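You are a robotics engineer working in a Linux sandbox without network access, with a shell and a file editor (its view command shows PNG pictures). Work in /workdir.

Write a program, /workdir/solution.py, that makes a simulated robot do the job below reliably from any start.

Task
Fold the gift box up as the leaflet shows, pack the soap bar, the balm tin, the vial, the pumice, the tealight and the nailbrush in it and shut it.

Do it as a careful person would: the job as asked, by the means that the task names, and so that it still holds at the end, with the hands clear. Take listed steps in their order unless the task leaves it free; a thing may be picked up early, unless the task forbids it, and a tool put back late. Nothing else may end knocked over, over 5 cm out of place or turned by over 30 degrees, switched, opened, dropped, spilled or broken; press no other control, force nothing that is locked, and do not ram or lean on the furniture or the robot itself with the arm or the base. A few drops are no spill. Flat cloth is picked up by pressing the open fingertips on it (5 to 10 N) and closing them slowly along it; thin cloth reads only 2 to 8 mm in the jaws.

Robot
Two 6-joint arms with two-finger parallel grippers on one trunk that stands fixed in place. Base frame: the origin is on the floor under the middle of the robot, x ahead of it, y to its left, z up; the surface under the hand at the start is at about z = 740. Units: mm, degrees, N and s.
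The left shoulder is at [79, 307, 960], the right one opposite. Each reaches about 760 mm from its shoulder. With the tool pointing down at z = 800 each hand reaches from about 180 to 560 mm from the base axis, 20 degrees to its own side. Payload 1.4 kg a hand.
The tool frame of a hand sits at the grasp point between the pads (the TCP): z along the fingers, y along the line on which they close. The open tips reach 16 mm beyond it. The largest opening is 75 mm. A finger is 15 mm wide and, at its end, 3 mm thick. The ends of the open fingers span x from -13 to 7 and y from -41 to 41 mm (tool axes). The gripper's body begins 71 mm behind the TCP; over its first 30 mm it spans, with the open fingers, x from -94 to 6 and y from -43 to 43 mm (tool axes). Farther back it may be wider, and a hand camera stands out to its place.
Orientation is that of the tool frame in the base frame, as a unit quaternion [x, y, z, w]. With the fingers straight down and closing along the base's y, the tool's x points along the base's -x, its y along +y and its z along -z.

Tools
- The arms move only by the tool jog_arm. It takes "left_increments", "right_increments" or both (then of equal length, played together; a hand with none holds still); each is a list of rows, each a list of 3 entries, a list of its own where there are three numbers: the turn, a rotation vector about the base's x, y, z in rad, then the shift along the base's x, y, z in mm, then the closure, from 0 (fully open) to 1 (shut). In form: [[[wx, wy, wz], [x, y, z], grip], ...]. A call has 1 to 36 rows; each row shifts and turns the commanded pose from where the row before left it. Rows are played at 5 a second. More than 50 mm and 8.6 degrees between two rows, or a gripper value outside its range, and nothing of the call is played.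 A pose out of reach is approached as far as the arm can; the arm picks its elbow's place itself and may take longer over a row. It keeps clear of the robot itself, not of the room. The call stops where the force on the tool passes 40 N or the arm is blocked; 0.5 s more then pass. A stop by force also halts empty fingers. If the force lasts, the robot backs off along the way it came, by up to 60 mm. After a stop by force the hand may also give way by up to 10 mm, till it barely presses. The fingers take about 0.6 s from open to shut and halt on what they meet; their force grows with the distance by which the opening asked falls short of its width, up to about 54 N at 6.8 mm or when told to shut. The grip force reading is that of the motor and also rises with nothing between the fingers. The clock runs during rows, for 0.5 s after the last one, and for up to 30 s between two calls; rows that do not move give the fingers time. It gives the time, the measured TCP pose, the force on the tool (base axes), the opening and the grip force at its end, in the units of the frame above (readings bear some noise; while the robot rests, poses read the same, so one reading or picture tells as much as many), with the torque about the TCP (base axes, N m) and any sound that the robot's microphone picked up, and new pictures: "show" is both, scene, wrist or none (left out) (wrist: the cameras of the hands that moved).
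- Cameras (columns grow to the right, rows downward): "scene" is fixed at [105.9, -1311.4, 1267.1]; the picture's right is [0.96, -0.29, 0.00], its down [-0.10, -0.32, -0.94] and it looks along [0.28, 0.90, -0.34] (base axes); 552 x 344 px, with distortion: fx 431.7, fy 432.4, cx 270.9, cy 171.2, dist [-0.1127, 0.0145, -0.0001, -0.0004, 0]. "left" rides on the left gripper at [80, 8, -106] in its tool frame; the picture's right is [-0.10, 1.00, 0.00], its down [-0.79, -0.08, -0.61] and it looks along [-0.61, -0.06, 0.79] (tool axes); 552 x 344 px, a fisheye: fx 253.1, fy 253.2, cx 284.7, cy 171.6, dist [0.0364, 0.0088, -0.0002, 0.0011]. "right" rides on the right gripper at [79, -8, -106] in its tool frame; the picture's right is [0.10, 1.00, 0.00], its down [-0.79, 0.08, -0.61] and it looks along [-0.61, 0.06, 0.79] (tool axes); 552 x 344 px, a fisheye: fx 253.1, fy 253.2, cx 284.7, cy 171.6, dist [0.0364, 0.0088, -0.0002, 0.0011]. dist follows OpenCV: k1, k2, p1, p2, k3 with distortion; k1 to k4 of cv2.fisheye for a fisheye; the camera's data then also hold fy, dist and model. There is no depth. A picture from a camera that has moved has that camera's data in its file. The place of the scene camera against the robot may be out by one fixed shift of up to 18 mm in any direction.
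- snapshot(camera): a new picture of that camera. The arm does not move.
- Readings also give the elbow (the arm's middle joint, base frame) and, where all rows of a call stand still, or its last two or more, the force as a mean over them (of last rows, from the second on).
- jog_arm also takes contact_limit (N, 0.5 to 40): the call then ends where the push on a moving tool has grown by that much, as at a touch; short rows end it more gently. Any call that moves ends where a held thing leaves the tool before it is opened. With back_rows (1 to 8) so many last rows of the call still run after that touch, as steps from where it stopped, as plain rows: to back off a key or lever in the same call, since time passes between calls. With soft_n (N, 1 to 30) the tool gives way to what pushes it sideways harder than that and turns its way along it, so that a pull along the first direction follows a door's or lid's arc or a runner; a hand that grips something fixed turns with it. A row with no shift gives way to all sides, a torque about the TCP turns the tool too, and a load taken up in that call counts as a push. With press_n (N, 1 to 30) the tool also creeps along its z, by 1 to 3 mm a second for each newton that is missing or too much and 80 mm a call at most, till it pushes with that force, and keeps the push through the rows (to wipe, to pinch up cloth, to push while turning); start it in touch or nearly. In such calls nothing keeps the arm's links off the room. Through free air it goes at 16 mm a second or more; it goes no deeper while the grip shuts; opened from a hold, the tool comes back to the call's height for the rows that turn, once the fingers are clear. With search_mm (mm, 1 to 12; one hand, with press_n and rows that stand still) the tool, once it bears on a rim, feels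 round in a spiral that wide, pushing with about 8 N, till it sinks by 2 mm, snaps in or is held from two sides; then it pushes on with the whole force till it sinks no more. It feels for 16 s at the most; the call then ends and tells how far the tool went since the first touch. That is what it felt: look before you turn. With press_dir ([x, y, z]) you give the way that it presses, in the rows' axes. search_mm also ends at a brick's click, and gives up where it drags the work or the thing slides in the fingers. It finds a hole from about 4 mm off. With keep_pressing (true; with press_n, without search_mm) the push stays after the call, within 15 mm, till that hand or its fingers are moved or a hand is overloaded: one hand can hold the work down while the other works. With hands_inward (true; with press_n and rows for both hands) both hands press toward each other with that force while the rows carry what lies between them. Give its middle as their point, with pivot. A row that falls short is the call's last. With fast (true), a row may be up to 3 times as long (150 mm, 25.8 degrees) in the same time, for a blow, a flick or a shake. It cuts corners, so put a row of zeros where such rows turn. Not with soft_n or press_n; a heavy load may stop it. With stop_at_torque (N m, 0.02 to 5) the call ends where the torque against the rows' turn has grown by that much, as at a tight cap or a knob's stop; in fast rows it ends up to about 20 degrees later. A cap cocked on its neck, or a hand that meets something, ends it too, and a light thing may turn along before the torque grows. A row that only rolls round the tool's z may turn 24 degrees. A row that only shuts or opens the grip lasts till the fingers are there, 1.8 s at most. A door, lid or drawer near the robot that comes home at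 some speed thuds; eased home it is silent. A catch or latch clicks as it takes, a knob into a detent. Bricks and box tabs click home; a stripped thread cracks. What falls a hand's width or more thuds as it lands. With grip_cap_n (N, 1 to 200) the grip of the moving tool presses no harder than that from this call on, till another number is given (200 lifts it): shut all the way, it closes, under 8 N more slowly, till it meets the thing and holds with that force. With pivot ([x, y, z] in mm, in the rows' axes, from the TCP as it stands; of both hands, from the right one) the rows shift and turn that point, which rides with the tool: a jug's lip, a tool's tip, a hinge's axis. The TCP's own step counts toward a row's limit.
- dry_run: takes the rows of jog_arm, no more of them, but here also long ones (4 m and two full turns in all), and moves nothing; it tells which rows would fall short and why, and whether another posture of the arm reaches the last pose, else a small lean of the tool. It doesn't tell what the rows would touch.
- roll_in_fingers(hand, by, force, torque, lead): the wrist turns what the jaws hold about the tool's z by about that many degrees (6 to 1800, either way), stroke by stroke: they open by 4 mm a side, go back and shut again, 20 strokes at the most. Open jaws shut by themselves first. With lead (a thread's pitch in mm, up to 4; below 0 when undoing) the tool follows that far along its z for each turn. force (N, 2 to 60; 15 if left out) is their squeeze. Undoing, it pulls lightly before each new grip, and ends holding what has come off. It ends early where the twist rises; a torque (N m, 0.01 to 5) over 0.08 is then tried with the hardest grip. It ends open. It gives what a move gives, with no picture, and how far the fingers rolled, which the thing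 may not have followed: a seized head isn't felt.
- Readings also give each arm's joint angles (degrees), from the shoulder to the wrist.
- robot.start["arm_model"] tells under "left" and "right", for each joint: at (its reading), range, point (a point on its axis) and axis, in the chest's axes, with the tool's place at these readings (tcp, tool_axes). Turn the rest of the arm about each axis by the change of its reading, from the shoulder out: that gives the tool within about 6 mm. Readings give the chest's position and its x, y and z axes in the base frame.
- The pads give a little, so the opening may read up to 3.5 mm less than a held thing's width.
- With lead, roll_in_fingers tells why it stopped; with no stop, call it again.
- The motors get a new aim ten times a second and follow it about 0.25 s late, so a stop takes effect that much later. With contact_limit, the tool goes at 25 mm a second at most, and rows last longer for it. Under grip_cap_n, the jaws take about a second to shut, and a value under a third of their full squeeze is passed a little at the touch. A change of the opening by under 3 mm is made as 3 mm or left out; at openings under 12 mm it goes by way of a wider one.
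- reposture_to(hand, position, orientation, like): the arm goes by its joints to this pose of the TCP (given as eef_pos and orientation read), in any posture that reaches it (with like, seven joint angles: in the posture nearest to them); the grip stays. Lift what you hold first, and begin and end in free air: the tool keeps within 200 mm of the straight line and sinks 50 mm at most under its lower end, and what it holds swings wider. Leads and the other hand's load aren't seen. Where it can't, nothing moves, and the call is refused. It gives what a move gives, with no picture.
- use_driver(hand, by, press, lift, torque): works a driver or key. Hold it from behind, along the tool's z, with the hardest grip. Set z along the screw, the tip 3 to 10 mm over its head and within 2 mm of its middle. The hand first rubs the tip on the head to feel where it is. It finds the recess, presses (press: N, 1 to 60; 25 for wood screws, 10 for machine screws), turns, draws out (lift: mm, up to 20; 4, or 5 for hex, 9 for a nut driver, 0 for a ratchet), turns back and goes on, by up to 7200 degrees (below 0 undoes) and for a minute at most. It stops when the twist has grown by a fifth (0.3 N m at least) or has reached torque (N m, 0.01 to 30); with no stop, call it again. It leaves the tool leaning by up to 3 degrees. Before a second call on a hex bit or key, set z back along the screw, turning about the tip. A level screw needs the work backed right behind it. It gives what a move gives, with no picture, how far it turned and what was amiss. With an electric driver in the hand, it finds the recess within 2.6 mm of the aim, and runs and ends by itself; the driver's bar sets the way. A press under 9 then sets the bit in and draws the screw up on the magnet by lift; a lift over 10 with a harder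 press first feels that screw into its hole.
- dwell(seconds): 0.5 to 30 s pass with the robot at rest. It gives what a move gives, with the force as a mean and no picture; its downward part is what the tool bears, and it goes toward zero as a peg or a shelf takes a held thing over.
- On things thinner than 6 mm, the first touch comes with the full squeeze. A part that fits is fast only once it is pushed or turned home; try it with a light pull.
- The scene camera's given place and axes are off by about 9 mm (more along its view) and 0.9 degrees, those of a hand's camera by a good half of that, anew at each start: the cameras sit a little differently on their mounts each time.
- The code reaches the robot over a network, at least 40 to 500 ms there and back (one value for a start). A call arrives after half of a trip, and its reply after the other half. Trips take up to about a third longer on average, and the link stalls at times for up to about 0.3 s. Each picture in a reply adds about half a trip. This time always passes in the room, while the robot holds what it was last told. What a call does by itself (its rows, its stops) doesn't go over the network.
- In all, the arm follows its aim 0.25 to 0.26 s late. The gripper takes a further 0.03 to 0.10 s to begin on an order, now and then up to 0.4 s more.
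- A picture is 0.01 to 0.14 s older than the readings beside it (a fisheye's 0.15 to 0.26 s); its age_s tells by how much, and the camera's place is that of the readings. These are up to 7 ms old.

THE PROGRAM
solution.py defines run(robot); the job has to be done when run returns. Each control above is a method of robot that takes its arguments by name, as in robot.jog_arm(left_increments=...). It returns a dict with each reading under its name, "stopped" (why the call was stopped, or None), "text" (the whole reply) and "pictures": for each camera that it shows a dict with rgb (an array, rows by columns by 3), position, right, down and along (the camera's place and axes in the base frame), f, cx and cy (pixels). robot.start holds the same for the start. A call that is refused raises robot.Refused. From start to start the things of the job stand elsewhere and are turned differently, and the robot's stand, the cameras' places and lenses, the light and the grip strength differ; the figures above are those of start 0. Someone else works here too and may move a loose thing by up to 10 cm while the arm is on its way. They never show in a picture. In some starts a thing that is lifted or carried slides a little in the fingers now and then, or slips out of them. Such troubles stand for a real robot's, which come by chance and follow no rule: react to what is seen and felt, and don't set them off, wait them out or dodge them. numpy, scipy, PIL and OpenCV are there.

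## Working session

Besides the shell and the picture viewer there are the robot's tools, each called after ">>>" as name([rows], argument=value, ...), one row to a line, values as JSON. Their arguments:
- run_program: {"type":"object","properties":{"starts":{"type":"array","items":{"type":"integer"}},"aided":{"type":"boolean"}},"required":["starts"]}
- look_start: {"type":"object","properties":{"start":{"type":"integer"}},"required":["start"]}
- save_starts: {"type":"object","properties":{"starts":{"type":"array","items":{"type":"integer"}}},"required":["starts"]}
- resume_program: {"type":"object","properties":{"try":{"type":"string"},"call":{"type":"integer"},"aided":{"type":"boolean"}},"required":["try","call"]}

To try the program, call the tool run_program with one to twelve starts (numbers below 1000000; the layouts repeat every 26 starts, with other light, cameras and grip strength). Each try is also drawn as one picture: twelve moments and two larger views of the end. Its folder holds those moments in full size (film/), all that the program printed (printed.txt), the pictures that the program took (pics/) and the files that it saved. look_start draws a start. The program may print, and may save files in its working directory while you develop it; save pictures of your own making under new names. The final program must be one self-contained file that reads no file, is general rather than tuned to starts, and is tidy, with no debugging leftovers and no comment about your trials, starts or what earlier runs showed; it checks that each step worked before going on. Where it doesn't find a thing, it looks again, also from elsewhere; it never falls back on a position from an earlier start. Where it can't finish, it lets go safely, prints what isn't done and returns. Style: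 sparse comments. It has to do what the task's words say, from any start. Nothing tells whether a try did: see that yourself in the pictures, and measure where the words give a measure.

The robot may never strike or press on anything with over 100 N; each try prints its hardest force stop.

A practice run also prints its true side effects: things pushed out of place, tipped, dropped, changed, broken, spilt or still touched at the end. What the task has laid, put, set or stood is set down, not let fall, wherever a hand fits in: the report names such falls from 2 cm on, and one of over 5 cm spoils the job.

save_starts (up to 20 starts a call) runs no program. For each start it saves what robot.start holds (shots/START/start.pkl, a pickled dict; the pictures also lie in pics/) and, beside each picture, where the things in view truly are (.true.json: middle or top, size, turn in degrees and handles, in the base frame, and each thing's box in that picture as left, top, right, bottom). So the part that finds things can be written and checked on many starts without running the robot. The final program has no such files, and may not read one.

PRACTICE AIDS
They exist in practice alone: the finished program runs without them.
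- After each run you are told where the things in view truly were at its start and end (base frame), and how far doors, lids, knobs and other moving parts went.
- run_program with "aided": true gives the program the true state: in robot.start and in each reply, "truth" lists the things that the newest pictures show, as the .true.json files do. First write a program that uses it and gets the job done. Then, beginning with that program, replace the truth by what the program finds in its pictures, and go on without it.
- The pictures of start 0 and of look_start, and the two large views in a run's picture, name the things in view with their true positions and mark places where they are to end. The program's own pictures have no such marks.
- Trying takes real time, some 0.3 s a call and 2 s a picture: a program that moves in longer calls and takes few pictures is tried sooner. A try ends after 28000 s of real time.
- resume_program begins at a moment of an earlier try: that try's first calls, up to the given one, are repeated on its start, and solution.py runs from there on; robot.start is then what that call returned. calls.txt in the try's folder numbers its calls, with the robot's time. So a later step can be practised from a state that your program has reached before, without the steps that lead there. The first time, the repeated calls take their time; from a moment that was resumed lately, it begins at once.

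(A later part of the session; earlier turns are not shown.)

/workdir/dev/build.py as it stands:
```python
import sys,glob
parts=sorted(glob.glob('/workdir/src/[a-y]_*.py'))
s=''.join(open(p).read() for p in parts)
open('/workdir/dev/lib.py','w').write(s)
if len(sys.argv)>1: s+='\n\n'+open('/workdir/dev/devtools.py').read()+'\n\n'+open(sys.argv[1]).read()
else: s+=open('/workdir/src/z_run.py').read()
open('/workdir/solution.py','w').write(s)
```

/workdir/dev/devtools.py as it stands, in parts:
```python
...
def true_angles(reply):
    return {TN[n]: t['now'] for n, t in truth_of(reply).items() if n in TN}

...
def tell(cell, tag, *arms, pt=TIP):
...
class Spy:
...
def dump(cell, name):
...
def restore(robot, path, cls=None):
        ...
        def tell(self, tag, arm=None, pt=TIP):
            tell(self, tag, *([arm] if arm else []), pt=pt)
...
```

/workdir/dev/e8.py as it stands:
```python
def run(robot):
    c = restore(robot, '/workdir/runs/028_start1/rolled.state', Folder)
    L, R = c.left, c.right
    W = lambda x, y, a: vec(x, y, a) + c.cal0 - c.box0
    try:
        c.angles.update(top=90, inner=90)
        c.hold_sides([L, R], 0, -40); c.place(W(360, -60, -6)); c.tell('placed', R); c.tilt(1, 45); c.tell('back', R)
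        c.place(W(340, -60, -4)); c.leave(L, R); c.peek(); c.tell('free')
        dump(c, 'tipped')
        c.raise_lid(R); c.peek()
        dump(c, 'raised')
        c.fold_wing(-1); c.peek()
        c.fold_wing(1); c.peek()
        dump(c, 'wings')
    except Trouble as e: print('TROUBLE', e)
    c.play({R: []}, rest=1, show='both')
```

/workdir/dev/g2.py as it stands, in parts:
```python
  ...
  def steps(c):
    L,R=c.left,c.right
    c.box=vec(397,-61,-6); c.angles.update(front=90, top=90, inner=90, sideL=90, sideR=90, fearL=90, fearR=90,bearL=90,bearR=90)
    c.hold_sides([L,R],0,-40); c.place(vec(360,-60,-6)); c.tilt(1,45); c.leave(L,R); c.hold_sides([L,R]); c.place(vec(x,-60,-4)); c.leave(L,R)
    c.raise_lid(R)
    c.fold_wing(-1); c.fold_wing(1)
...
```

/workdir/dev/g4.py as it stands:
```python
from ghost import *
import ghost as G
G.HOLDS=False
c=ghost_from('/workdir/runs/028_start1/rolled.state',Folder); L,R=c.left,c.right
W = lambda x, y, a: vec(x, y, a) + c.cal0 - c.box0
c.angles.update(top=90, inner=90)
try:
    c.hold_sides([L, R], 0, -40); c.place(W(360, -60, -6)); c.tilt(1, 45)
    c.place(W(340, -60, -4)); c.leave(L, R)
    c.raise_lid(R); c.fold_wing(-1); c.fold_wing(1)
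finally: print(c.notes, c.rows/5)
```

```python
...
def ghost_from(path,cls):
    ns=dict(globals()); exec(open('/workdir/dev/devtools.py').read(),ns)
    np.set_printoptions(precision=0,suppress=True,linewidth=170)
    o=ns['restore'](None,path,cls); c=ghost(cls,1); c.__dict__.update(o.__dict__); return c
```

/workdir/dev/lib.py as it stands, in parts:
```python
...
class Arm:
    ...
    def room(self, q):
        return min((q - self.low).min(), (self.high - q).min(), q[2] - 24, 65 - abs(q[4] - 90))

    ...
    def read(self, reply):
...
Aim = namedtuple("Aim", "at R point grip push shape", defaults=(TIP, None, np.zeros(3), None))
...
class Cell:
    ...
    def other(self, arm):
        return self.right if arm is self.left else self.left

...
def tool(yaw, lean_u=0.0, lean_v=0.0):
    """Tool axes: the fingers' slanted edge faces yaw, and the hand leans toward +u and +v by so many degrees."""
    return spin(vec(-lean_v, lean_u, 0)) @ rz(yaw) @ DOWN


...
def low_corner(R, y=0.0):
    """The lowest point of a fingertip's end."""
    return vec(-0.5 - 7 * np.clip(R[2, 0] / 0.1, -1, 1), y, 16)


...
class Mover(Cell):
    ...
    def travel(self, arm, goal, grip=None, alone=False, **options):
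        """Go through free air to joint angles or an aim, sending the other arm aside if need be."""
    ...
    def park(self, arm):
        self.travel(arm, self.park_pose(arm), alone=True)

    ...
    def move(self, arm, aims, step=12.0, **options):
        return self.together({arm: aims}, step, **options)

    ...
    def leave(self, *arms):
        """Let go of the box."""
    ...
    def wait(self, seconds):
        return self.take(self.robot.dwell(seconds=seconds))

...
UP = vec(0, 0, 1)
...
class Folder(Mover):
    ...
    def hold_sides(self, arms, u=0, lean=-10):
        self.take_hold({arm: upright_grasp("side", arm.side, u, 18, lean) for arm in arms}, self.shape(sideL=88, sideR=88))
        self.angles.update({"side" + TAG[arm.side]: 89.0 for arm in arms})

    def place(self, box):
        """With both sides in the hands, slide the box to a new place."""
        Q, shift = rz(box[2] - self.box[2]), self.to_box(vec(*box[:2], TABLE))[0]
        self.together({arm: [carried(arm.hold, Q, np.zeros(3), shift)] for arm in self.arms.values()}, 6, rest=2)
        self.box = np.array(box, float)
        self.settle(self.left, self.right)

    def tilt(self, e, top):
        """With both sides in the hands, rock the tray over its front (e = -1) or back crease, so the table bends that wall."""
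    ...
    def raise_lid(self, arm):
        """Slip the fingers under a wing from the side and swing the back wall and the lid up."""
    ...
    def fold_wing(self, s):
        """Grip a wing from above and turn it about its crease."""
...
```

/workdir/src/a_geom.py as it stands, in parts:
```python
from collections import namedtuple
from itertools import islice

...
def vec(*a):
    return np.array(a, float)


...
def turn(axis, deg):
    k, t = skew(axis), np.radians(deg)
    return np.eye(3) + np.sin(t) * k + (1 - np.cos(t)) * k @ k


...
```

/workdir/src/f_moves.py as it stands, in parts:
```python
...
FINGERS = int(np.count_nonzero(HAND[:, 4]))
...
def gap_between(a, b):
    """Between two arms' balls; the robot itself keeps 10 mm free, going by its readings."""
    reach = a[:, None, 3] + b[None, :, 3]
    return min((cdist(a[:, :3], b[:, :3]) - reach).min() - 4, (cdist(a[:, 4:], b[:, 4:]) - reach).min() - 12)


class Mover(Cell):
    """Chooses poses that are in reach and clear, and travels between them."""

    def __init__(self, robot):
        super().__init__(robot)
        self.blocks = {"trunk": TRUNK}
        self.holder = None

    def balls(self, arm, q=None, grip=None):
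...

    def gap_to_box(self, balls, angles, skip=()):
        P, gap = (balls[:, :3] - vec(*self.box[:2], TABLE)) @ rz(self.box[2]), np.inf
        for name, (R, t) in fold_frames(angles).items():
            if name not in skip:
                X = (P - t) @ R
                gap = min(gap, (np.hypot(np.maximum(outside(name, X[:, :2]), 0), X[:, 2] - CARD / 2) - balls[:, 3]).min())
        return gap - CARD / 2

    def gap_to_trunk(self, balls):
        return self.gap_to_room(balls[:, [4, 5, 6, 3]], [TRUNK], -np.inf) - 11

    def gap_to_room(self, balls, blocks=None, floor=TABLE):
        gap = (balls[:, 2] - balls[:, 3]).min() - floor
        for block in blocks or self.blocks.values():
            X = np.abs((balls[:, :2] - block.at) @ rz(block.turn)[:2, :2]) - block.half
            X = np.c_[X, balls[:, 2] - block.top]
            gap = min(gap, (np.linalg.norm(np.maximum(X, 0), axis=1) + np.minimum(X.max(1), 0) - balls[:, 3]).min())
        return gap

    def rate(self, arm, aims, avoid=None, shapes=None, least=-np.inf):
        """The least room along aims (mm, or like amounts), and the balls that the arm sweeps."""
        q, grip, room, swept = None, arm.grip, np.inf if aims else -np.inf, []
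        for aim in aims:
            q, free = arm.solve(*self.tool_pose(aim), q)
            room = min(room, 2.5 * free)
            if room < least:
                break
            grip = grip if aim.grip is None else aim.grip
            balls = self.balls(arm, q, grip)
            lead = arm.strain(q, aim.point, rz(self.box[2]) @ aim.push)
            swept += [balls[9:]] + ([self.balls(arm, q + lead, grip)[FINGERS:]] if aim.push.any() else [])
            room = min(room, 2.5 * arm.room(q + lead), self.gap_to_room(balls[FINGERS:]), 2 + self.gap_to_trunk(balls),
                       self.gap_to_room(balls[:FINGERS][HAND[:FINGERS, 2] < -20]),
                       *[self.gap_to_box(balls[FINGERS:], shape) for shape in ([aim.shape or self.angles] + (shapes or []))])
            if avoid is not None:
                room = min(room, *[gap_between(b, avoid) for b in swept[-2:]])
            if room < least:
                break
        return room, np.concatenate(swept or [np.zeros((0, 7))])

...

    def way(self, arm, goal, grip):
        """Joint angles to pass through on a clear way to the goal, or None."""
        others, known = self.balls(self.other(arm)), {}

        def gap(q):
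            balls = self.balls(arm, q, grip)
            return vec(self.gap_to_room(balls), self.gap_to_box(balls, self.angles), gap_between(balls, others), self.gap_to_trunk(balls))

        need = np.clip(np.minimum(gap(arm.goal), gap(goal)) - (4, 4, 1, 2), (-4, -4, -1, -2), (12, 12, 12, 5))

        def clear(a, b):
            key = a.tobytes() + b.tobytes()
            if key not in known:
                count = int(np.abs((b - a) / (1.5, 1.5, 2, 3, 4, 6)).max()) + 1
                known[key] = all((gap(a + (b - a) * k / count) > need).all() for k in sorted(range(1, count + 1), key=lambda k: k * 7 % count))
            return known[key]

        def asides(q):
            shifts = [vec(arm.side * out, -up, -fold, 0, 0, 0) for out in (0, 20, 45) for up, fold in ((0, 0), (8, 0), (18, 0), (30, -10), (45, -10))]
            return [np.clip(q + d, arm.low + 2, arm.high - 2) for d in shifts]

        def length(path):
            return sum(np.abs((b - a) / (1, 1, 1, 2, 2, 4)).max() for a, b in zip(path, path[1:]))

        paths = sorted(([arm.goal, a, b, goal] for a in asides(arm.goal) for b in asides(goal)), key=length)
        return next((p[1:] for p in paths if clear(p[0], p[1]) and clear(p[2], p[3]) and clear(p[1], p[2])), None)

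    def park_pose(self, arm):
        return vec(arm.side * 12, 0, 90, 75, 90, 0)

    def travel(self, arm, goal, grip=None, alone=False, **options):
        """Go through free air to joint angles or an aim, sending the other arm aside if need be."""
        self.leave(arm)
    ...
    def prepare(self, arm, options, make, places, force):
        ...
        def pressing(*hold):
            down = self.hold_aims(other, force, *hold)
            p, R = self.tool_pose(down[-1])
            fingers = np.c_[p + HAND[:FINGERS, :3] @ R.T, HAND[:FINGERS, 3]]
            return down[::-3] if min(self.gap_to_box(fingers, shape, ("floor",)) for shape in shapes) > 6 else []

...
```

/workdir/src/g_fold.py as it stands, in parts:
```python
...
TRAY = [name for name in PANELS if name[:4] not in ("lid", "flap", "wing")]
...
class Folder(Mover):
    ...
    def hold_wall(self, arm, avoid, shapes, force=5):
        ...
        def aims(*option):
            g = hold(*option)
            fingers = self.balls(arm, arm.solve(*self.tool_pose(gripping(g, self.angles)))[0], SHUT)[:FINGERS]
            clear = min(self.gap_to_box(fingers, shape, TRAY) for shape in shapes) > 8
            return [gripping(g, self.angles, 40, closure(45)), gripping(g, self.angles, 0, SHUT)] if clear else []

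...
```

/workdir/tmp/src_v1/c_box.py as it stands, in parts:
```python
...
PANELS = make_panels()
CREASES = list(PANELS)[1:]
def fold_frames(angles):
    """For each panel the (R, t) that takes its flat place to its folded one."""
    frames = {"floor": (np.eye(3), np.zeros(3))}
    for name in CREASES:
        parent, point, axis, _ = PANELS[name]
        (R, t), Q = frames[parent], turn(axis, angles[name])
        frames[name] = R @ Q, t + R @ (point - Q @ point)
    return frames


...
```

```bash
cd /workdir && python - <<'EOF'
s=open('src/f_moves.py').read()
a=s.index("    def way(self"); b=s.index("    def park_pose")
s=s[:a]+'''    def way(self, arm, goal, grip):
        """Joint angles to pass through on a clear way to the goal, or None."""
        others, frames, known = self.balls(self.other(arm)), fold_frames(self.angles), {}

        def gap(q):
            balls = self.balls(arm, q, grip)
            return vec(self.gap_to_room(balls), self.gap_to_box(balls, frames), gap_between(balls, others), self.gap_to_trunk(balls))

        ends = [(q, np.maximum(gap(q) - (3, 3, 1, 2), (-30, -30, -2, -3))) for q in (arm.goal, goal)]

        def free(q):
            need = np.min([least + max(0, steps(q, end) - 4) * vec(1, 1, 0.5, 0.3) for end, least in ends] + [(14, 14, 14, 5)], axis=0)
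            return (gap(q) > need).all()

        def clear(a, b):
            key = a.tobytes() + b.tobytes()
            if key not in known:
                count = int(steps(a, b)) + 1
                known[key] = all(free(a + (b - a) * k / count) for k in sorted(range(1, count + 1), key=lambda k: k * 7 % count))
            return known[key]

        def asides(q):
            shifts = [vec(arm.side * out, -up, -fold, 0, 0, 0) for out in (0, 20, 45) for up, fold in ((0, 0), (8, 0), (18, 0), (30, -10))]
            return [np.clip(q + d, arm.low + 2, arm.high - 2) for d in shifts]

        paths = sorted(([arm.goal, a, b, goal] for a in asides(arm.goal) for b in asides(goal)),
                       key=lambda path: sum(map(steps, path, path[1:])))
        path = next((p for p in paths if clear(p[0], p[1]) and clear(p[2], p[3]) and clear(p[1], p[2])), None)
        path = path or grow_path(arm, goal, clear)
        return path and path[1:]

'''+s[b:]
s=s.replace('''class Mover(Cell):''','''def steps(a, b):
    """The distance between two sets of joint angles, in steps of about a centimetre."""
    return np.abs((b - a) / (1.5, 1.5, 2, 3, 4, 6)).max(-1)


def grow_path(arm, goal, clear):
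    """Grow two random trees of joint angles toward each other."""
    random, trees = np.random.default_rng(0), [[[arm.goal]], [[goal]]]

    def extend(tree, q):
        branch = tree[int(np.argmin(steps(np.array([b[-1] for b in tree]), q)))]
        q = branch[-1] + (q - branch[-1]) * min(1, 5 / (steps(branch[-1], q) + 1e-9))
        if arm.room(q) > 0 and clear(branch[-1], q):
            tree.append(branch + [q])
            return True

    for k in range(900):
        near, far = trees[k % 2], trees[1 - k % 2]
        if extend(near, near[random.integers(len(near))][-1] + random.normal(size=6) * (12, 12, 16, 24, 24, 36)):
            while extend(far, near[-1][-1]):
                if steps(far[-1][-1], near[-1][-1]) < 1e-3:
                    rough, path = trees[0][-1] + trees[1][-1][-2::-1], [arm.goal]
                    while len(rough) > 1:
                        rough = rough[next(n for n in range(len(rough) - 1, 0, -1) if n == 1 or clear(rough[0], rough[n])):]
                        path.append(rough[0])
                    return path


class Mover(Cell):''')
s=s.replace('''    def gap_to_box(self, balls, angles, skip=()):''','''    def gap_to_box(self, balls, frames, skip=()):''')
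s=s.replace("for name, (R, t) in fold_frames(angles).items():\n            if name not in skip","for name, (R, t) in frames.items():\n            if name not in skip")
s=s.replace("self.gap_to_box(balls[FINGERS:], shape) for","self.gap_to_box(balls[FINGERS:], fold_frames(shape)) for")
s=s.replace('self.gap_to_box(fingers, shape, ("floor",))','self.gap_to_box(fingers, fold_frames(shape), ("floor",))')
open('src/f_moves.py','w').write(s)
s=open('src/g_fold.py').read()
s=s.replace("self.gap_to_box(fingers, shape, TRAY)","self.gap_to_box(fingers, fold_frames(shape), TRAY)")
open('src/g_fold.py','w').write(s)
s=open('src/c_box.py').read()
s=s.replace('''    frames = {"floor": (np.eye(3), np.zeros(3))}
    for name in CREASES:
        parent, point, axis, _ = PANELS[name]
        (R, t), Q = frames[parent], turn(axis, angles[name])
''','''    return frames_at(*(angles[name] for name in CREASES))


@lru_cache(maxsize=256)
def frames_at(*angles):
    frames = {"floor": (np.eye(3), np.zeros(3))}
    for name, angle in zip(CREASES, angles):
        parent, point, axis, _ = PANELS[name]
        (R, t), Q = frames[parent], turn(axis, angle)
''')
open('src/c_box.py','w').write(s)
s=open('src/a_geom.py').read()
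s=s.replace("from itertools","from functools import lru_cache\nfrom itertools")
open('src/a_geom.py','w').write(s)
EOF
sed -i 's/self.gap_to_box(balls, frames), gap_b/self.gap_to_box(balls, self.angles), gap_b/; s/others, frames, known = self.balls(self.other(arm)), fold_frames(self.angles), {}/others, known = self.balls(self.other(arm)), {}/; s/def gap_to_box(self, balls, frames, skip/def gap_to_box(self, balls, angles, skip/; s/in frames.items():/in fold_frames(angles).items():/; s/, fold_frames(shape)/, shape/' src/f_moves.py; sed -i 's/gap_to_box(fingers, fold_frames(shape), TRAY)/gap_to_box(fingers, shape, TRAY)/' src/g_fold.py
python dev/build.py dev/e8.py && cd dev && time python g4.py
```

```text
['r[0,-15,45]22'] 33.3Traceback (most recent call last):
  File "/workdir/dev/g4.py", line 10, in <module>
    c.raise_lid(R); c.fold_wing(-1); c.fold_wing(1)
    ~~~~~~~~~~~^^^
  File "/workdir/dev/lib.py", line 1213, in raise_lid
    self.travel(arm, aims[0])
    ~~~~~~~~~~~^^^^^^^^^^^^^^
  File "/workdir/dev/lib.py", line 841, in travel
    raise Trouble(f"the {arm.name} hand finds no clear way")
lib.Trouble: the right hand finds no clear way

real	0m9.485s
user	0m9.614s
sys	0m0.048s
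```

```bash
cd /workdir/dev && cat > g5.py <<'EOF'
from ghost import *
c=ghost_from('/workdir/runs/028_start1/rolled.state',Folder); L,R=c.left,c.right
W = lambda x, y, a: vec(x, y, a) + c.cal0 - c.box0
c.angles.update(top=90, inner=90)
old=c.way
def way(arm,goal,grip):
    t=time.time(); p=old(arm,goal,grip); o=c.balls(c.other(arm))
    g=lambda b: vec(c.gap_to_room(b), c.gap_to_box(b, c.angles), gap_between(b, o), c.gap_to_trunk(b))
    print(arm.name,arm.goal,goal,g(c.balls(arm,arm.goal,grip)),g(c.balls(arm,goal,grip)),p and len(p),round(time.time()-t,1)); return p
c.way=way
c.hold_sides([L, R], 0, -40); c.place(W(360, -60, -6)); c.tilt(1, 45)
c.place(W(340, -60, -4)); c.leave(L, R)
c.raise_lid(R); c.fold_wing(-1); c.fold_wing(1)
EOF
python g5.py 2>&1 | cut -c1-200 | grep -v '^ '
```

```text
left [33. 50. 72. 43. 63. -8.] [ 45.  22. 129.  -6. 112.  35.] [ 53.  23.   4. 194.] [45. 25. -1. 40.] 2 0.3
right [ 40.  29. 106.  50.  89. -46.] [ 31.  12. 145.  -7. 112.  30.] [ 67.  28.  -1. 109.] [31. 25. 86. 22.] 3 0.1
right [ 37.   4. 154.  -8. 113.  32.] [-8. 58. 70. 41. 44. -0.] [-18.  20.  87. -27.] [ 36.  14. 303. 237.] None 3.3
left [ 54.  16. 137.  -3. 118.  46.] [12.  0. 90. 75. 90.  0.] [ -5.  20.  87. -21.] [252. 237. 328. 237.] 2 1.0
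right [ 37.   4. 154.  -8. 113.  32.] [-8. 58. 70. 41. 44. -0.] [-18.  20. 328. -27.] [ 36.  14. 458. 237.] None 3.0
Traceback (most recent call last):
lib.Trouble: the right hand finds no clear way
```

```bash
cd /workdir && sed -i "s/c.place(W(340, -60, -4)); c.leave(L, R)/c.leave(L, R); c.hold_sides([L, R], 0, 0); c.place(W(340, -60, -4)); c.leave(L, R)/; s/c.place(W(360, -60, -6))/c.place(W(372, -60, -6))/" dev/g5.py dev/e8.py && cd dev && python g5.py 2>&1 | cut -c1-200 | grep -v '^ '; cd ..; python dev/build.py dev/e8.py
```

```text
left [33. 50. 72. 43. 63. -8.] [ 45.  22. 129.  -6. 112.  35.] [ 53.  23.   4. 194.] [45. 25. -1. 40.] 2 0.3
right [ 40.  29. 106.  50.  89. -46.] [ 31.  12. 145.  -7. 112.  30.] [ 67.  28.  -1. 109.] [31. 25. 86. 22.] 3 0.1
left [ 48.  19. 133.  -6. 115.  39.] [35. 44. 81. 53. 88. 31.] [32. 25. 86. 14.] [ 59.  29. 104. 143.] 3 0.0
right [ 34.   9. 149.  -7. 113.  31.] [ 19.  33. 101.  49.  88.  22.] [ 10.  25. 104.   1.] [ 59.  29.  86. 137.] 3 0.0
right [ 21.  28. 109.  46.  88.  22.] [-8. 58. 70. 41. 44. -0.] [ 59.  22.  87. 115.] [ 36.  14. 247. 237.] 3 0.1
left [37. 38. 92. 48. 88. 35.] [ 55.  25. 112.  30.  81. -36.] [ 59.  22. 266. 114.] [ 59.  20. 256.  57.] 3 0.0
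right [-9. 51. 78. 41. 44. -1.] [ -1.  42.  63.  76.  50. -89.] [ 49.  21. 236. 228.] [164.  39. 202. 269.] 3 0.0
left [ 55.  25. 112.  30.  81. -36.] [ 41.  16. 141.  -9.  56. -41.] [ 59.  20. 205.  57.] [ 45.  15. 263.  58.] 3 0.1
left [ 41.  16. 141.  -9.  56. -41.] [ 17.  35.  76.  48.  53. -72.] [ 45.  15. 158.  46.] [135.  40. 172. 280.] 3 0.1
right [ 23.   7. 113.  27. 105.  17.] [ 14.   6. 153.   9.  47. -68.] [175.  36. 172. 165.] [ 45.   0. 267.  48.] 3 0.0
```

>>> resume_program(try="028_start1", call=147, aided=true)

```text
start 1: the program ran to its end; ended at 532 s after 66 calls; force stops 0; side effects: gift box front is still touched; gift box inner is still touched; gift box right side is still touched; picture: runs/030_start1/film.png
truly, at the start (base frame, mm): gift box middle [362.0, -56.0, 741.0], turned -97.0 degrees; soap bar middle [357.0, 182.0, 757.0], turned -96.0 degrees; gift box inside top [364.0, -56.0, 743.0], turned -97.0 degrees; balm tin middle [440.0, 167.0, 757.0], turned -110.0 degrees; vial middle [524.0, 151.0, 757.0], turned -103.0 degrees; pumice middle [339.0, -346.0, 757.0], turned 59.0 degrees; tealight middle [418.0, -379.0, 756.0], turned 67.0 degrees; nailbrush middle [496.0, -413.0, 757.0], turned 73.0 degrees; yellow t-shirt middle [492.0, 481.0, 773.0], its own corners (two of the hem, then the upper outer ends) [[507.0, 525.0, 741.0], [512.0, 470.0, 741.0], [511.0, 382.0, 741.0], [441.0, 526.0, 741.0]], the middle of its top edge [490.0, 451.0, 797.0], 19% lying open; muslin middle [504.0, -653.0, 754.0], its own corners [[494.0, -583.0, 741.0], [440.0, -628.0, 741.0], [534.0, -691.0, 767.0], [579.0, -621.0, 741.0]], 22% lying open; brush board middle [418.0, -379.0, 744.0], turned 67.0 degrees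; soap board middle [440.0, 167.0, 744.0], turned -100.0 degrees; gift box left front ear middle [276.0, 86.0, 741.0], turned to -0.0 degrees (shut 90.0, open 0.0); gift box left side middle [378.0, 74.0, 741.0], turned to 0.0 degrees (shut 90.0, open 0.0)
truly, at the end (base frame, mm): gift box middle [340.0, -61.0, 742.0], turned -94.0 degrees; soap bar middle [357.0, 182.0, 757.0], turned -96.0 degrees; gift box inside top [341.0, -61.0, 744.0], turned -94.0 degrees; vial middle [524.0, 151.0, 757.0], turned -103.0 degrees; pumice middle [339.0, -346.0, 757.0], turned 59.0 degrees; tealight middle [418.0, -379.0, 756.0], turned 67.0 degrees; nailbrush middle [496.0, -413.0, 757.0], turned 73.0 degrees; gift box right front ear middle [261.0, -134.0, 767.0], turned to 89.6 degrees (shut 90.0, open 0.0); gift box right side middle [333.0, -168.0, 767.0], turned to 88.7 degrees (shut 90.0, open 0.0); gift box inner wall middle [269.0, -57.0, 768.0], turned to 99.9 degrees (shut 90.0, open 0.0); gift box front wall middle [263.0, -56.0, 766.0], turned to 89.6 degrees (shut 90.0, open 0.0); gift box wall top middle [266.0, -56.0, 791.0], turned to 80.6 degrees (shut 90.0, open 0.0); gift box left lid wing middle [522.0, 48.0, 819.0], turned to 0.3 degrees (shut 90.0, open 0.0); gift box right back ear middle [408.0, -145.0, 768.0], turned to 89.9 degrees (shut 90.0, open 0.0); gift box left front ear middle [271.0, 21.0, 767.0], turned to 89.6 degrees (shut 90.0, open 0.0); gift box left back ear middle [418.0, 14.0, 768.0], turned to 89.8 degrees (shut 90.0, open 0.0)
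truly, parts that move: gift box left front ear turns from 90 (shut) to 0 (open) degrees: -0 at the start, -0 to 90 on the way, 89.6 at the end; gift box left side turns from 90 (shut) to 0 (open) degrees: 0 at the start, 0 to 89 on the way, 88.8 at the end; gift box wall top turns from 90 (shut) to 0 (open) degrees: 78 at the start, 78 to 80.6 on the way, 80.6 at the end; gift box left back ear turns from 90 (shut) to 0 (open) degrees: 89.6 at the start, 89.3 to 90.1 on the way, 89.8 at the end; gift box inner wall turns from 90 (shut) to 0 (open) degrees: 101 at the start, 99.4 to 101.2 on the way, 99.9 at the end; gift box front wall turns from 90 (shut) to 0 (open) degrees: 89.6 at the start, 89.5 to 90.5 on the way, 89.6 at the end; gift box right side turns from 90 (shut) to 0 (open) degrees: 90.1 at the start, 88.4 to 90.1 on the way, 88.7 at the end; gift box back wall turns from 90 (shut) to 0 (open) degrees: 0 at the start, 0 to 42.2 on the way, 37.6 at the end
   >> 1 the left forearm leant on something, up to 8 N
   >> 2 the right forearm leant on something, up to 5 N
placed t387 r tip[0,-108,19] lag[0,-1,1] P[-0.5,0.6,-2.0] box[373. -60.  -6.] sideR=88
tilted t396 r tip[37,-107,68] lag[3,-1,1] P[-0.9,0.6,-1.1] box[397. -62.  -6.] z796.0 tilt44 
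back t400 r tip[-0,-107,19] lag[-0,-0,1] P[2.7,0.6,-4.5] box[372. -59.  -6.] 
free t416 box[341. -59.  -4.] back=16
CHECKPOINT tipped call 170
 plan right [0, -15, 55] None 14
 plan left [0, -45, 15] None 14
   >> 30 heard: click, click
lid 45 t433 r tip[180,-125,68] lag[-7,1,-5] P[-0.2,0.4,1.9] box[341. -58.  -3.] z743.0 tilt1 wingR=3 fearL=90 top=80 lid=4 [heard: click, click]
lid 70 t435 r tip[140,-127,104] lag[-4,-1,-9] P[-1.0,0.6,2.2] box[341. -58.  -3.] z744.0 tilt2 lid=7
lid 90 t437 r tip[97,-129,121] lag[-2,-3,-9] P[-1.5,0.6,2.0] box[341. -58.  -3.] z744.0 tilt2 
lid 112 t439 r tip[63,-130,122] lag[6,-4,-6] P[-2.9,0.3,1.2] box[340. -59.  -3.] z744.0 tilt2 wingR=6 lid=14
off t447 box[340. -59.  -4.] wingR=2
CHECKPOINT raised call 182
 plan right [40, 80, 10] None 7
 plan left [0, -45, 45] None 14
wing t467 r tip[84,-131,161] lag[-1,-2,-1] P[0.1,0.3,0.1] box[341. -59.  -3.] 
held t480 r tip[70,-80,164] lag[0,-1,2] P[0.0,-0.0,-0.7] lid=-0
off t488 
 plan left [40, 80, 20] None 7
 plan right [0, -70, 45] None 14
wing t510 l tip[66,130,160] lag[0,1,0] P[0.3,-0.4,-0.7] box[340. -61.  -4.] z742.0 tilt1 
held t522 l tip[52,80,159] lag[1,1,1] P[-0.1,0.3,-1.0] box[340. -61.  -4.] z742.0 tilt1 
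off t531 box[340. -61.  -4.] z742.0 tilt1 
CHECKPOINT wings call 212
```

View /workdir/runs/030_start1/film.png

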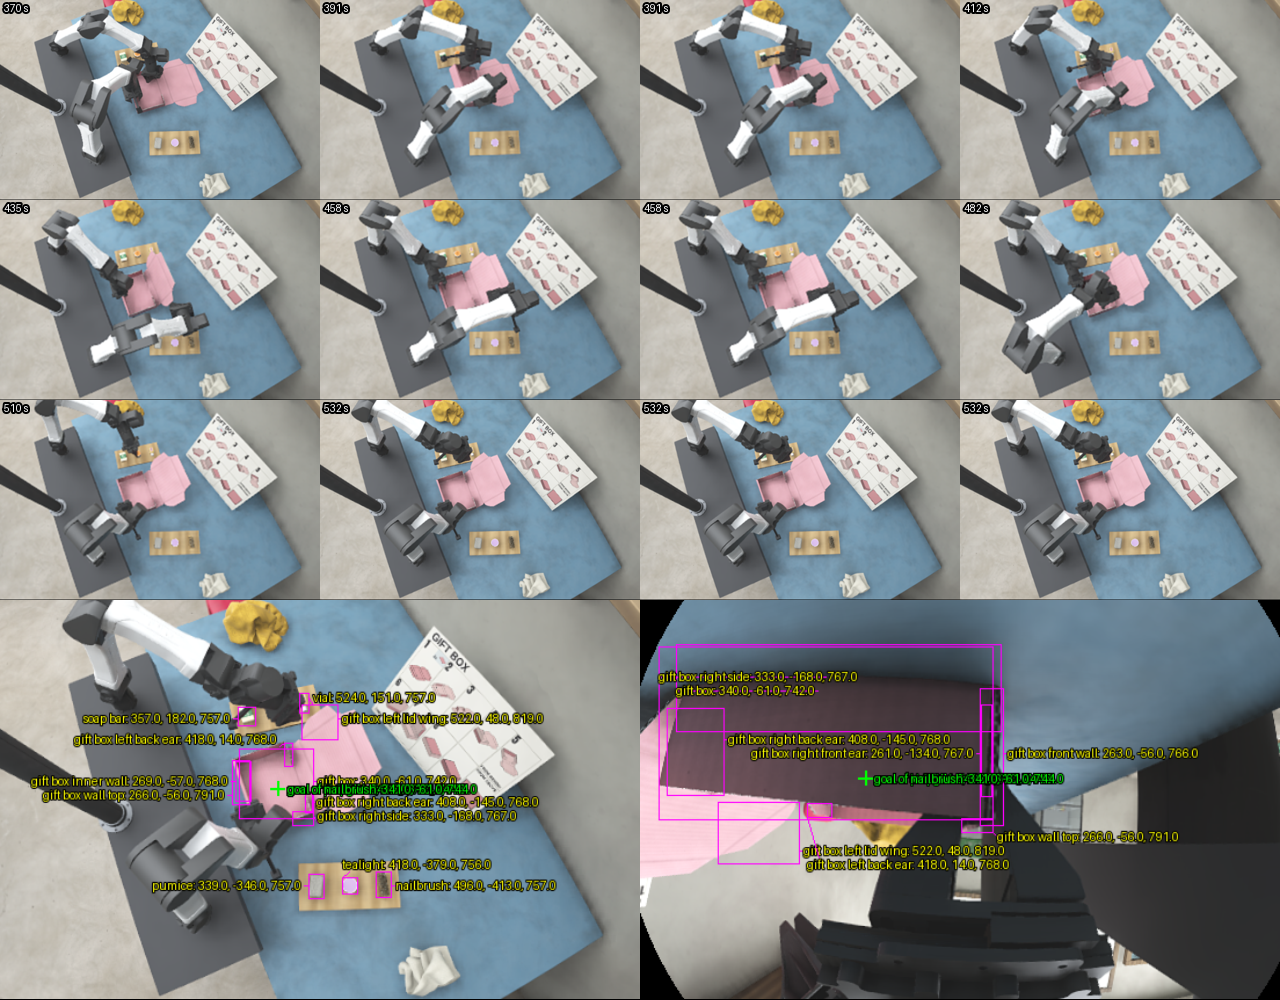

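```bash
cd /workdir && sed -n 147,184p runs/030_start1/calls.txt | tr '\n' ' '; cat shots/1/pics/000_scene.true.json | head -c 1500
```

```text
147 370.9 s jog_arm 148 374.5 s jog_arm 149 378.7 s jog_arm 150 380.5 s jog_arm 151 382.4 s jog_arm 152 384.4 s jog_arm 153 385.1 s jog_arm 154 385.9 s jog_arm 155 386.6 s jog_arm 156 390.9 s jog_arm 157 396.4 s dwell 158 399.8 s jog_arm 159 401.0 s jog_arm 160 402.2 s jog_arm 161 404.0 s jog_arm 162 405.8 s jog_arm 163 407.5 s jog_arm 164 409.4 s jog_arm 165 411.6 s jog_arm 166 412.4 s jog_arm 167 413.1 s jog_arm 168 413.9 s jog_arm 169 415.1 s jog_arm 170 416.4 s jog_arm 171 420.2 s jog_arm 172 423.8 s jog_arm 173 425.4 s jog_arm 174 427.2 s jog_arm 175 427.9 s jog_arm 176 430.3 s jog_arm 177 432.9 s jog_arm 178 435.1 s jog_arm 179 437.0 s jog_arm 180 439.0 s jog_arm 181 443.6 s dwell 182 447.4 s jog_arm 183 451.3 s jog_arm 184 452.9 s jog_arm {"time_s": 0.0, "things": [{"name": "gift box", "centre": [362.0, -56.0, 741.0], "size": [213.0, 153.0, 3.0], "yaw": -97.0, "tilt": 0, "foot_top_z": [740.0, 743.0], "box": [211, 125, 275, 198]}, {"name": "soap bar", "centre": [357.0, 182.0, 757.0], "size": [55.0, 36.0, 19.0], "yaw": -96.0, "tilt": 0, "foot_top_z": [748.0, 767.0], "box": [205, 90, 220, 108]}, {"name": "gift box inside", "top": [364.0, -56.0, 743.0], "size": [186.0, 116.0], "yaw": -97.0}, {"name": "balm tin", "centre": [440.0, 167.0, 757.0], "size": [41.0, 41.0, 18.0], "yaw": -110.0, "tilt": 0, "foot_top_z": [748.0, 766.0], "box": [231, 87, 243, 100]}, {"name": "vial", "centre": [524.0, 151.0, 757.0], "size": [61.0, 30.0, 18.0], "yaw": -103.0, "tilt": 0, "foot_top_z": [748.0, 766.0], "box": [256, 80, 266, 97]}, {"name": "pumice", "centre": [339.0, -346.0, 757.0], "size": [56.0, 36.0, 19.0], "yaw": 59.0, "tilt": 0, "foot_top_z":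 [748.0, 767.0], "box": [266, 236, 279, 257]}, {"name": "tealight", "centre": [418.0, -379.0, 756.0], "size": [38.0, 38.0, 16.0], "yaw": 67.0, "tilt": 0, "foot_top_z": [748.0, 764.0], "box": [295, 239, 308, 253]}, {"name": "nailbrush", "centre": [496.0, -413.0, 757.0], "size": [62.0, 28.0, 19.0], "yaw": 73.0, "tilt": 0, "foot_top_z": [748.0, 767.0], "box": [324, 234, 337, 256]}, {"name": "yellow t-shirt", "centre": [492.0, 481.0, 773.0], "corners": [[498.0, 368.0, 749.0], [599.0, 448.0, 742.0], [516.0, 581.0, 748.0], [404.0, 495.0, 787.0]], "top_z": 854.0, "own_corners": [[507.0, 525.0, 7
```

```bash
cd /workdir && ls runs/030_start1/film; cat > dev/e9.py <<'EOF'
def run(robot):
    c = restore(robot, '/workdir/runs/028_start1/rolled.state', Folder)
    L, R = c.left, c.right
    try:
        c.park(L)
        r = robot.snapshot(camera='right'); print([t['name'].replace('gift box ', '') for t in r.get('truth', [])])
        Rt = tool(0, -10); tip = low_corner(Rt)
        c.travel(R, Aim(vec(-72, -59, 75), Rt, tip, 1.0))
        print([t['name'].replace('gift box ', '') for t in c.reply.get('truth', [])])
        for f in (0, 5, 10, 20, 30):
            c.move(R, [Aim(vec(-72, -59, 53), Rt, tip, 1.0, -f * UP)], 5, rest=3); c.tell(f'press {f}', R, tip); print({k: v for k, v in true_angles(c.reply).items() if k in ('top', 'inner', 'front')})
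        c.move(R, [Aim(vec(-72, -59, 75), Rt, tip, 1.0)], 5, rest=3); print({k: v for k, v in true_angles(c.reply).items() if k in ('top', 'inner', 'front')})
        c.park(R)
        dump(c, 'pressed')
        for a, q in ((L, [45, 22, 129, -6, 112, 35]), (R, [31, 12, 145, -7, 112, 30])):
            q = vec(*q); c.travel(a, q - (0, 15, 0, 0, 0, 0), 0.2); print('near'); c.travel(a, q); c.wait(1); print('at', a.force)
            robot.snapshot(camera='scene'); c.park(a)
    except Trouble as e: print('TROUBLE', e)
EOF
python dev/build.py dev/e9.py
```

```text
00_370s.png
01_391s.png
02_391s.png
03_412s.png
04_435s.png
05_458s.png
06_458s.png
07_482s.png
08_510s.png
09_532s.png
10_532s.png
11_532s.png
```

>>> resume_program(try="028_start1", call=147, aided=true)

```text
start 1: the program ran to its end; ended at 407 s after 20 calls; force stops 0; side effects: none; picture: runs/031_start1/film.png
truly, at the start (base frame, mm): gift box middle [362.0, -56.0, 741.0], turned -97.0 degrees; soap bar middle [357.0, 182.0, 757.0], turned -96.0 degrees; gift box inside top [364.0, -56.0, 743.0], turned -97.0 degrees; balm tin middle [440.0, 167.0, 757.0], turned -110.0 degrees; vial middle [524.0, 151.0, 757.0], turned -103.0 degrees; pumice middle [339.0, -346.0, 757.0], turned 59.0 degrees; tealight middle [418.0, -379.0, 756.0], turned 67.0 degrees; nailbrush middle [496.0, -413.0, 757.0], turned 73.0 degrees; yellow t-shirt middle [492.0, 481.0, 773.0], its own corners (two of the hem, then the upper outer ends) [[507.0, 525.0, 741.0], [512.0, 470.0, 741.0], [511.0, 382.0, 741.0], [441.0, 526.0, 741.0]], the middle of its top edge [490.0, 451.0, 797.0], 19% lying open; muslin middle [504.0, -653.0, 754.0], its own corners [[494.0, -583.0, 741.0], [440.0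, -628.0, 741.0], [534.0, -691.0, 767.0], [579.0, -621.0, 741.0]], 22% lying open; brush board middle [418.0, -379.0, 744.0], turned 67.0 degrees; soap board middle [440.0, 167.0, 744.0], turned -100.0 degrees; gift box left front ear middle [276.0, 86.0, 741.0], turned to -0.0 degrees (shut 90.0, open 0.0); gift box left side middle [378.0, 74.0, 741.0], turned to 0.0 degrees (shut 90.0, open 0.0)
truly, at the end (base frame, mm): gift box middle [394.0, -64.0, 742.0], turned -97.0 degrees; soap bar middle [357.0, 182.0, 757.0], turned -96.0 degrees; gift box inside top [396.0, -64.0, 743.0], turned -97.0 degrees; balm tin middle [440.0, 167.0, 757.0], turned -110.0 degrees; vial middle [524.0, 151.0, 757.0], turned -103.0 degrees; pumice middle [339.0, -346.0, 757.0], turned 59.0 degrees; tealight middle [418.0, -379.0, 756.0], turned 67.0 degrees; nailbrush middle [496.0, -413.0, 757.0], turned 73.0 degrees; brush board middle [418.0, -379.0, 744.0], turned 67.0 degrees; soap board middle [440.0, 167.0, 744.0], turned -100.0 degrees; gift box right side middle [381.0, -169.0, 766.0], turned to 90.1 degrees (shut 90.0, open 0.0); gift box left side middle [407.0, 42.0, 766.0], turned to 89.3 degrees (shut 90.0, open 0.0); gift box left front ear middle [331.0, 22.0, 766.0], turned to 89.6 degrees (shut 90.0, open 0.0); gift box right front ear middle [312.0, -131.0, 766.0], turned to 89.6 degrees (shut 90.0, open 0.0); gift box right back ear middle [457.0, -151.0, 766.0], turned to 90.2 degrees (shut 90.0, open 0.0); gift box left back ear middle [477.0, 6.0, 766.0], turned to 89.6 degrees (shut 90.0, open 0.0)
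truly, parts that move: gift box left front ear turns from 90 (shut) to 0 (open) degrees: -0 at the start, -0 to 89.6 on the way, 89.6 at the end; gift box left side turns from 90 (shut) to 0 (open) degrees: 0 at the start, 0 to 89.3 on the way, 89.3 at the end; gift box wall top turns from 90 (shut) to 0 (open) degrees: 78 at the start, 78 to 91.1 on the way, 91.1 at the end; gift box left back ear turns from 90 (shut) to 0 (open) degrees: 89.6 at the start, 89.6 to 89.6 on the way, 89.6 at the end; gift box inner wall turns from 90 (shut) to 0 (open) degrees: 101 at the start, 88 to 101 on the way, 88 at the end; gift box front wall turns from 90 (shut) to 0 (open) degrees: 89.6 at the start, 89.4 to 89.6 on the way, 89.4 at the end; gift box right side turns from 90 (shut) to 0 (open) degrees: 90.1 at the start, 90.1 to 90.1 on the way, 90.1 at the end; gift box back wall turns from 90 (shut) to 0 (open) degrees: 0 at the start, 0 to 0 on the way, -0 at the end
['gift box', 'soap bar', 'inside', 'balm tin', 'vial', 'pumice', 'tealight', 'nailbrush', 'wall top', 'inner wall', 'front wall', 'right side', 'left front ear', 'right back ear', 'left side', 'back wall']
['gift box', 'soap bar', 'inside', 'balm tin', 'vial', 'pumice', 'tealight', 'nailbrush', 'wall top', 'inner wall', 'front wall', 'right side', 'left front ear', 'right back ear', 'left side', 'back wall']
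press 0 t380 r tip[-73,-59,53] lag[-1,-0,-0] P[-0.0,-0.0,0.4] 
{'top': 78.5, 'inner': 100.5, 'front': 89.5}
   >> 4 heard: click, click
press 5 t381 r tip[-73,-60,52] lag[-1,-0,-1] P[-0.0,0.0,-4.4] top=81 inner=98 [heard: click, click]
{'top': 80.7, 'inner': 98.3, 'front': 89.5}
press 10 t382 r tip[-73,-60,52] lag[-1,-1,-1] P[0.1,0.1,-9.6] 
{'top': 80.7, 'inner': 98.3, 'front': 89.5}
press 20 t384 r tip[-73,-60,51] lag[-1,-1,-2] P[-0.1,-0.2,-18.6] top=87 inner=92
{'top': 86.6, 'inner': 92.5, 'front': 89.5}
press 30 t385 r tip[-76,-64,47] lag[-4,-5,-6] P[-0.3,-0.3,-26.6] top=91 inner=88
{'top': 91.1, 'inner': 88.1, 'front': 89.6}
{'top': 91.1, 'inner': 88.0, 'front': 89.4}
CHECKPOINT pressed call 156
near
at [-0.3  0.2  0.4]
near
at [-0.5 -0.4  0.9]
```

```bash
cd /workdir && ls runs/031_start1/pics runs/030_start1/pics; cat dev/mont.py; python - <<'EOF'
import cv2,glob,numpy as np
f=['start0/pics/000_left.png','start0/pics/000_right.png']+sorted(glob.glob('runs/031_start1/pics/*right.png'))+sorted(glob.glob('runs/031_start1/pics/*scene.png'))[-1:]
im=[cv2.imread(x) for x in f]
cv2.imwrite('tmp/m.png',np.vstack([np.hstack(im[:2]),np.hstack(im[2:4])]))
EOF
```

```text
runs/030_start1/pics:
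259_right.json
259_right.png
259_scene.json
259_scene.png

runs/031_start1/pics:
189_right.json
189_right.png
202_scene.json
202_scene.png
207_scene.json
207_scene.png
import sys,cv2,numpy as np
def mont(files,out,cols=2,scale=1.0):
    ims=[cv2.imread(f) for f in files]
    h,w=ims[0].shape[:2]
    o=[]
    for f,im in zip(files,ims):
        im=cv2.resize(im,(int(w*scale),int(h*scale)),interpolation=cv2.INTER_CUBIC if scale>1 else cv2.INTER_AREA)
        cv2.putText(im,f.split('/')[-1][:-4],(3,14),0,0.45,(0,0,0),3);cv2.putText(im,f.split('/')[-1][:-4],(3,14),0,0.45,(0,255,255),1)
        o.append(im)
    while len(o)%cols: o.append(np.zeros_like(o[0]))
    cv2.imwrite(out,np.vstack([np.hstack(o[i:i+cols]) for i in range(0,len(o),cols)]))
if __name__=='__main__':
    mont(sys.argv[4:],sys.argv[1],int(sys.argv[2]),float(sys.argv[3]))
```

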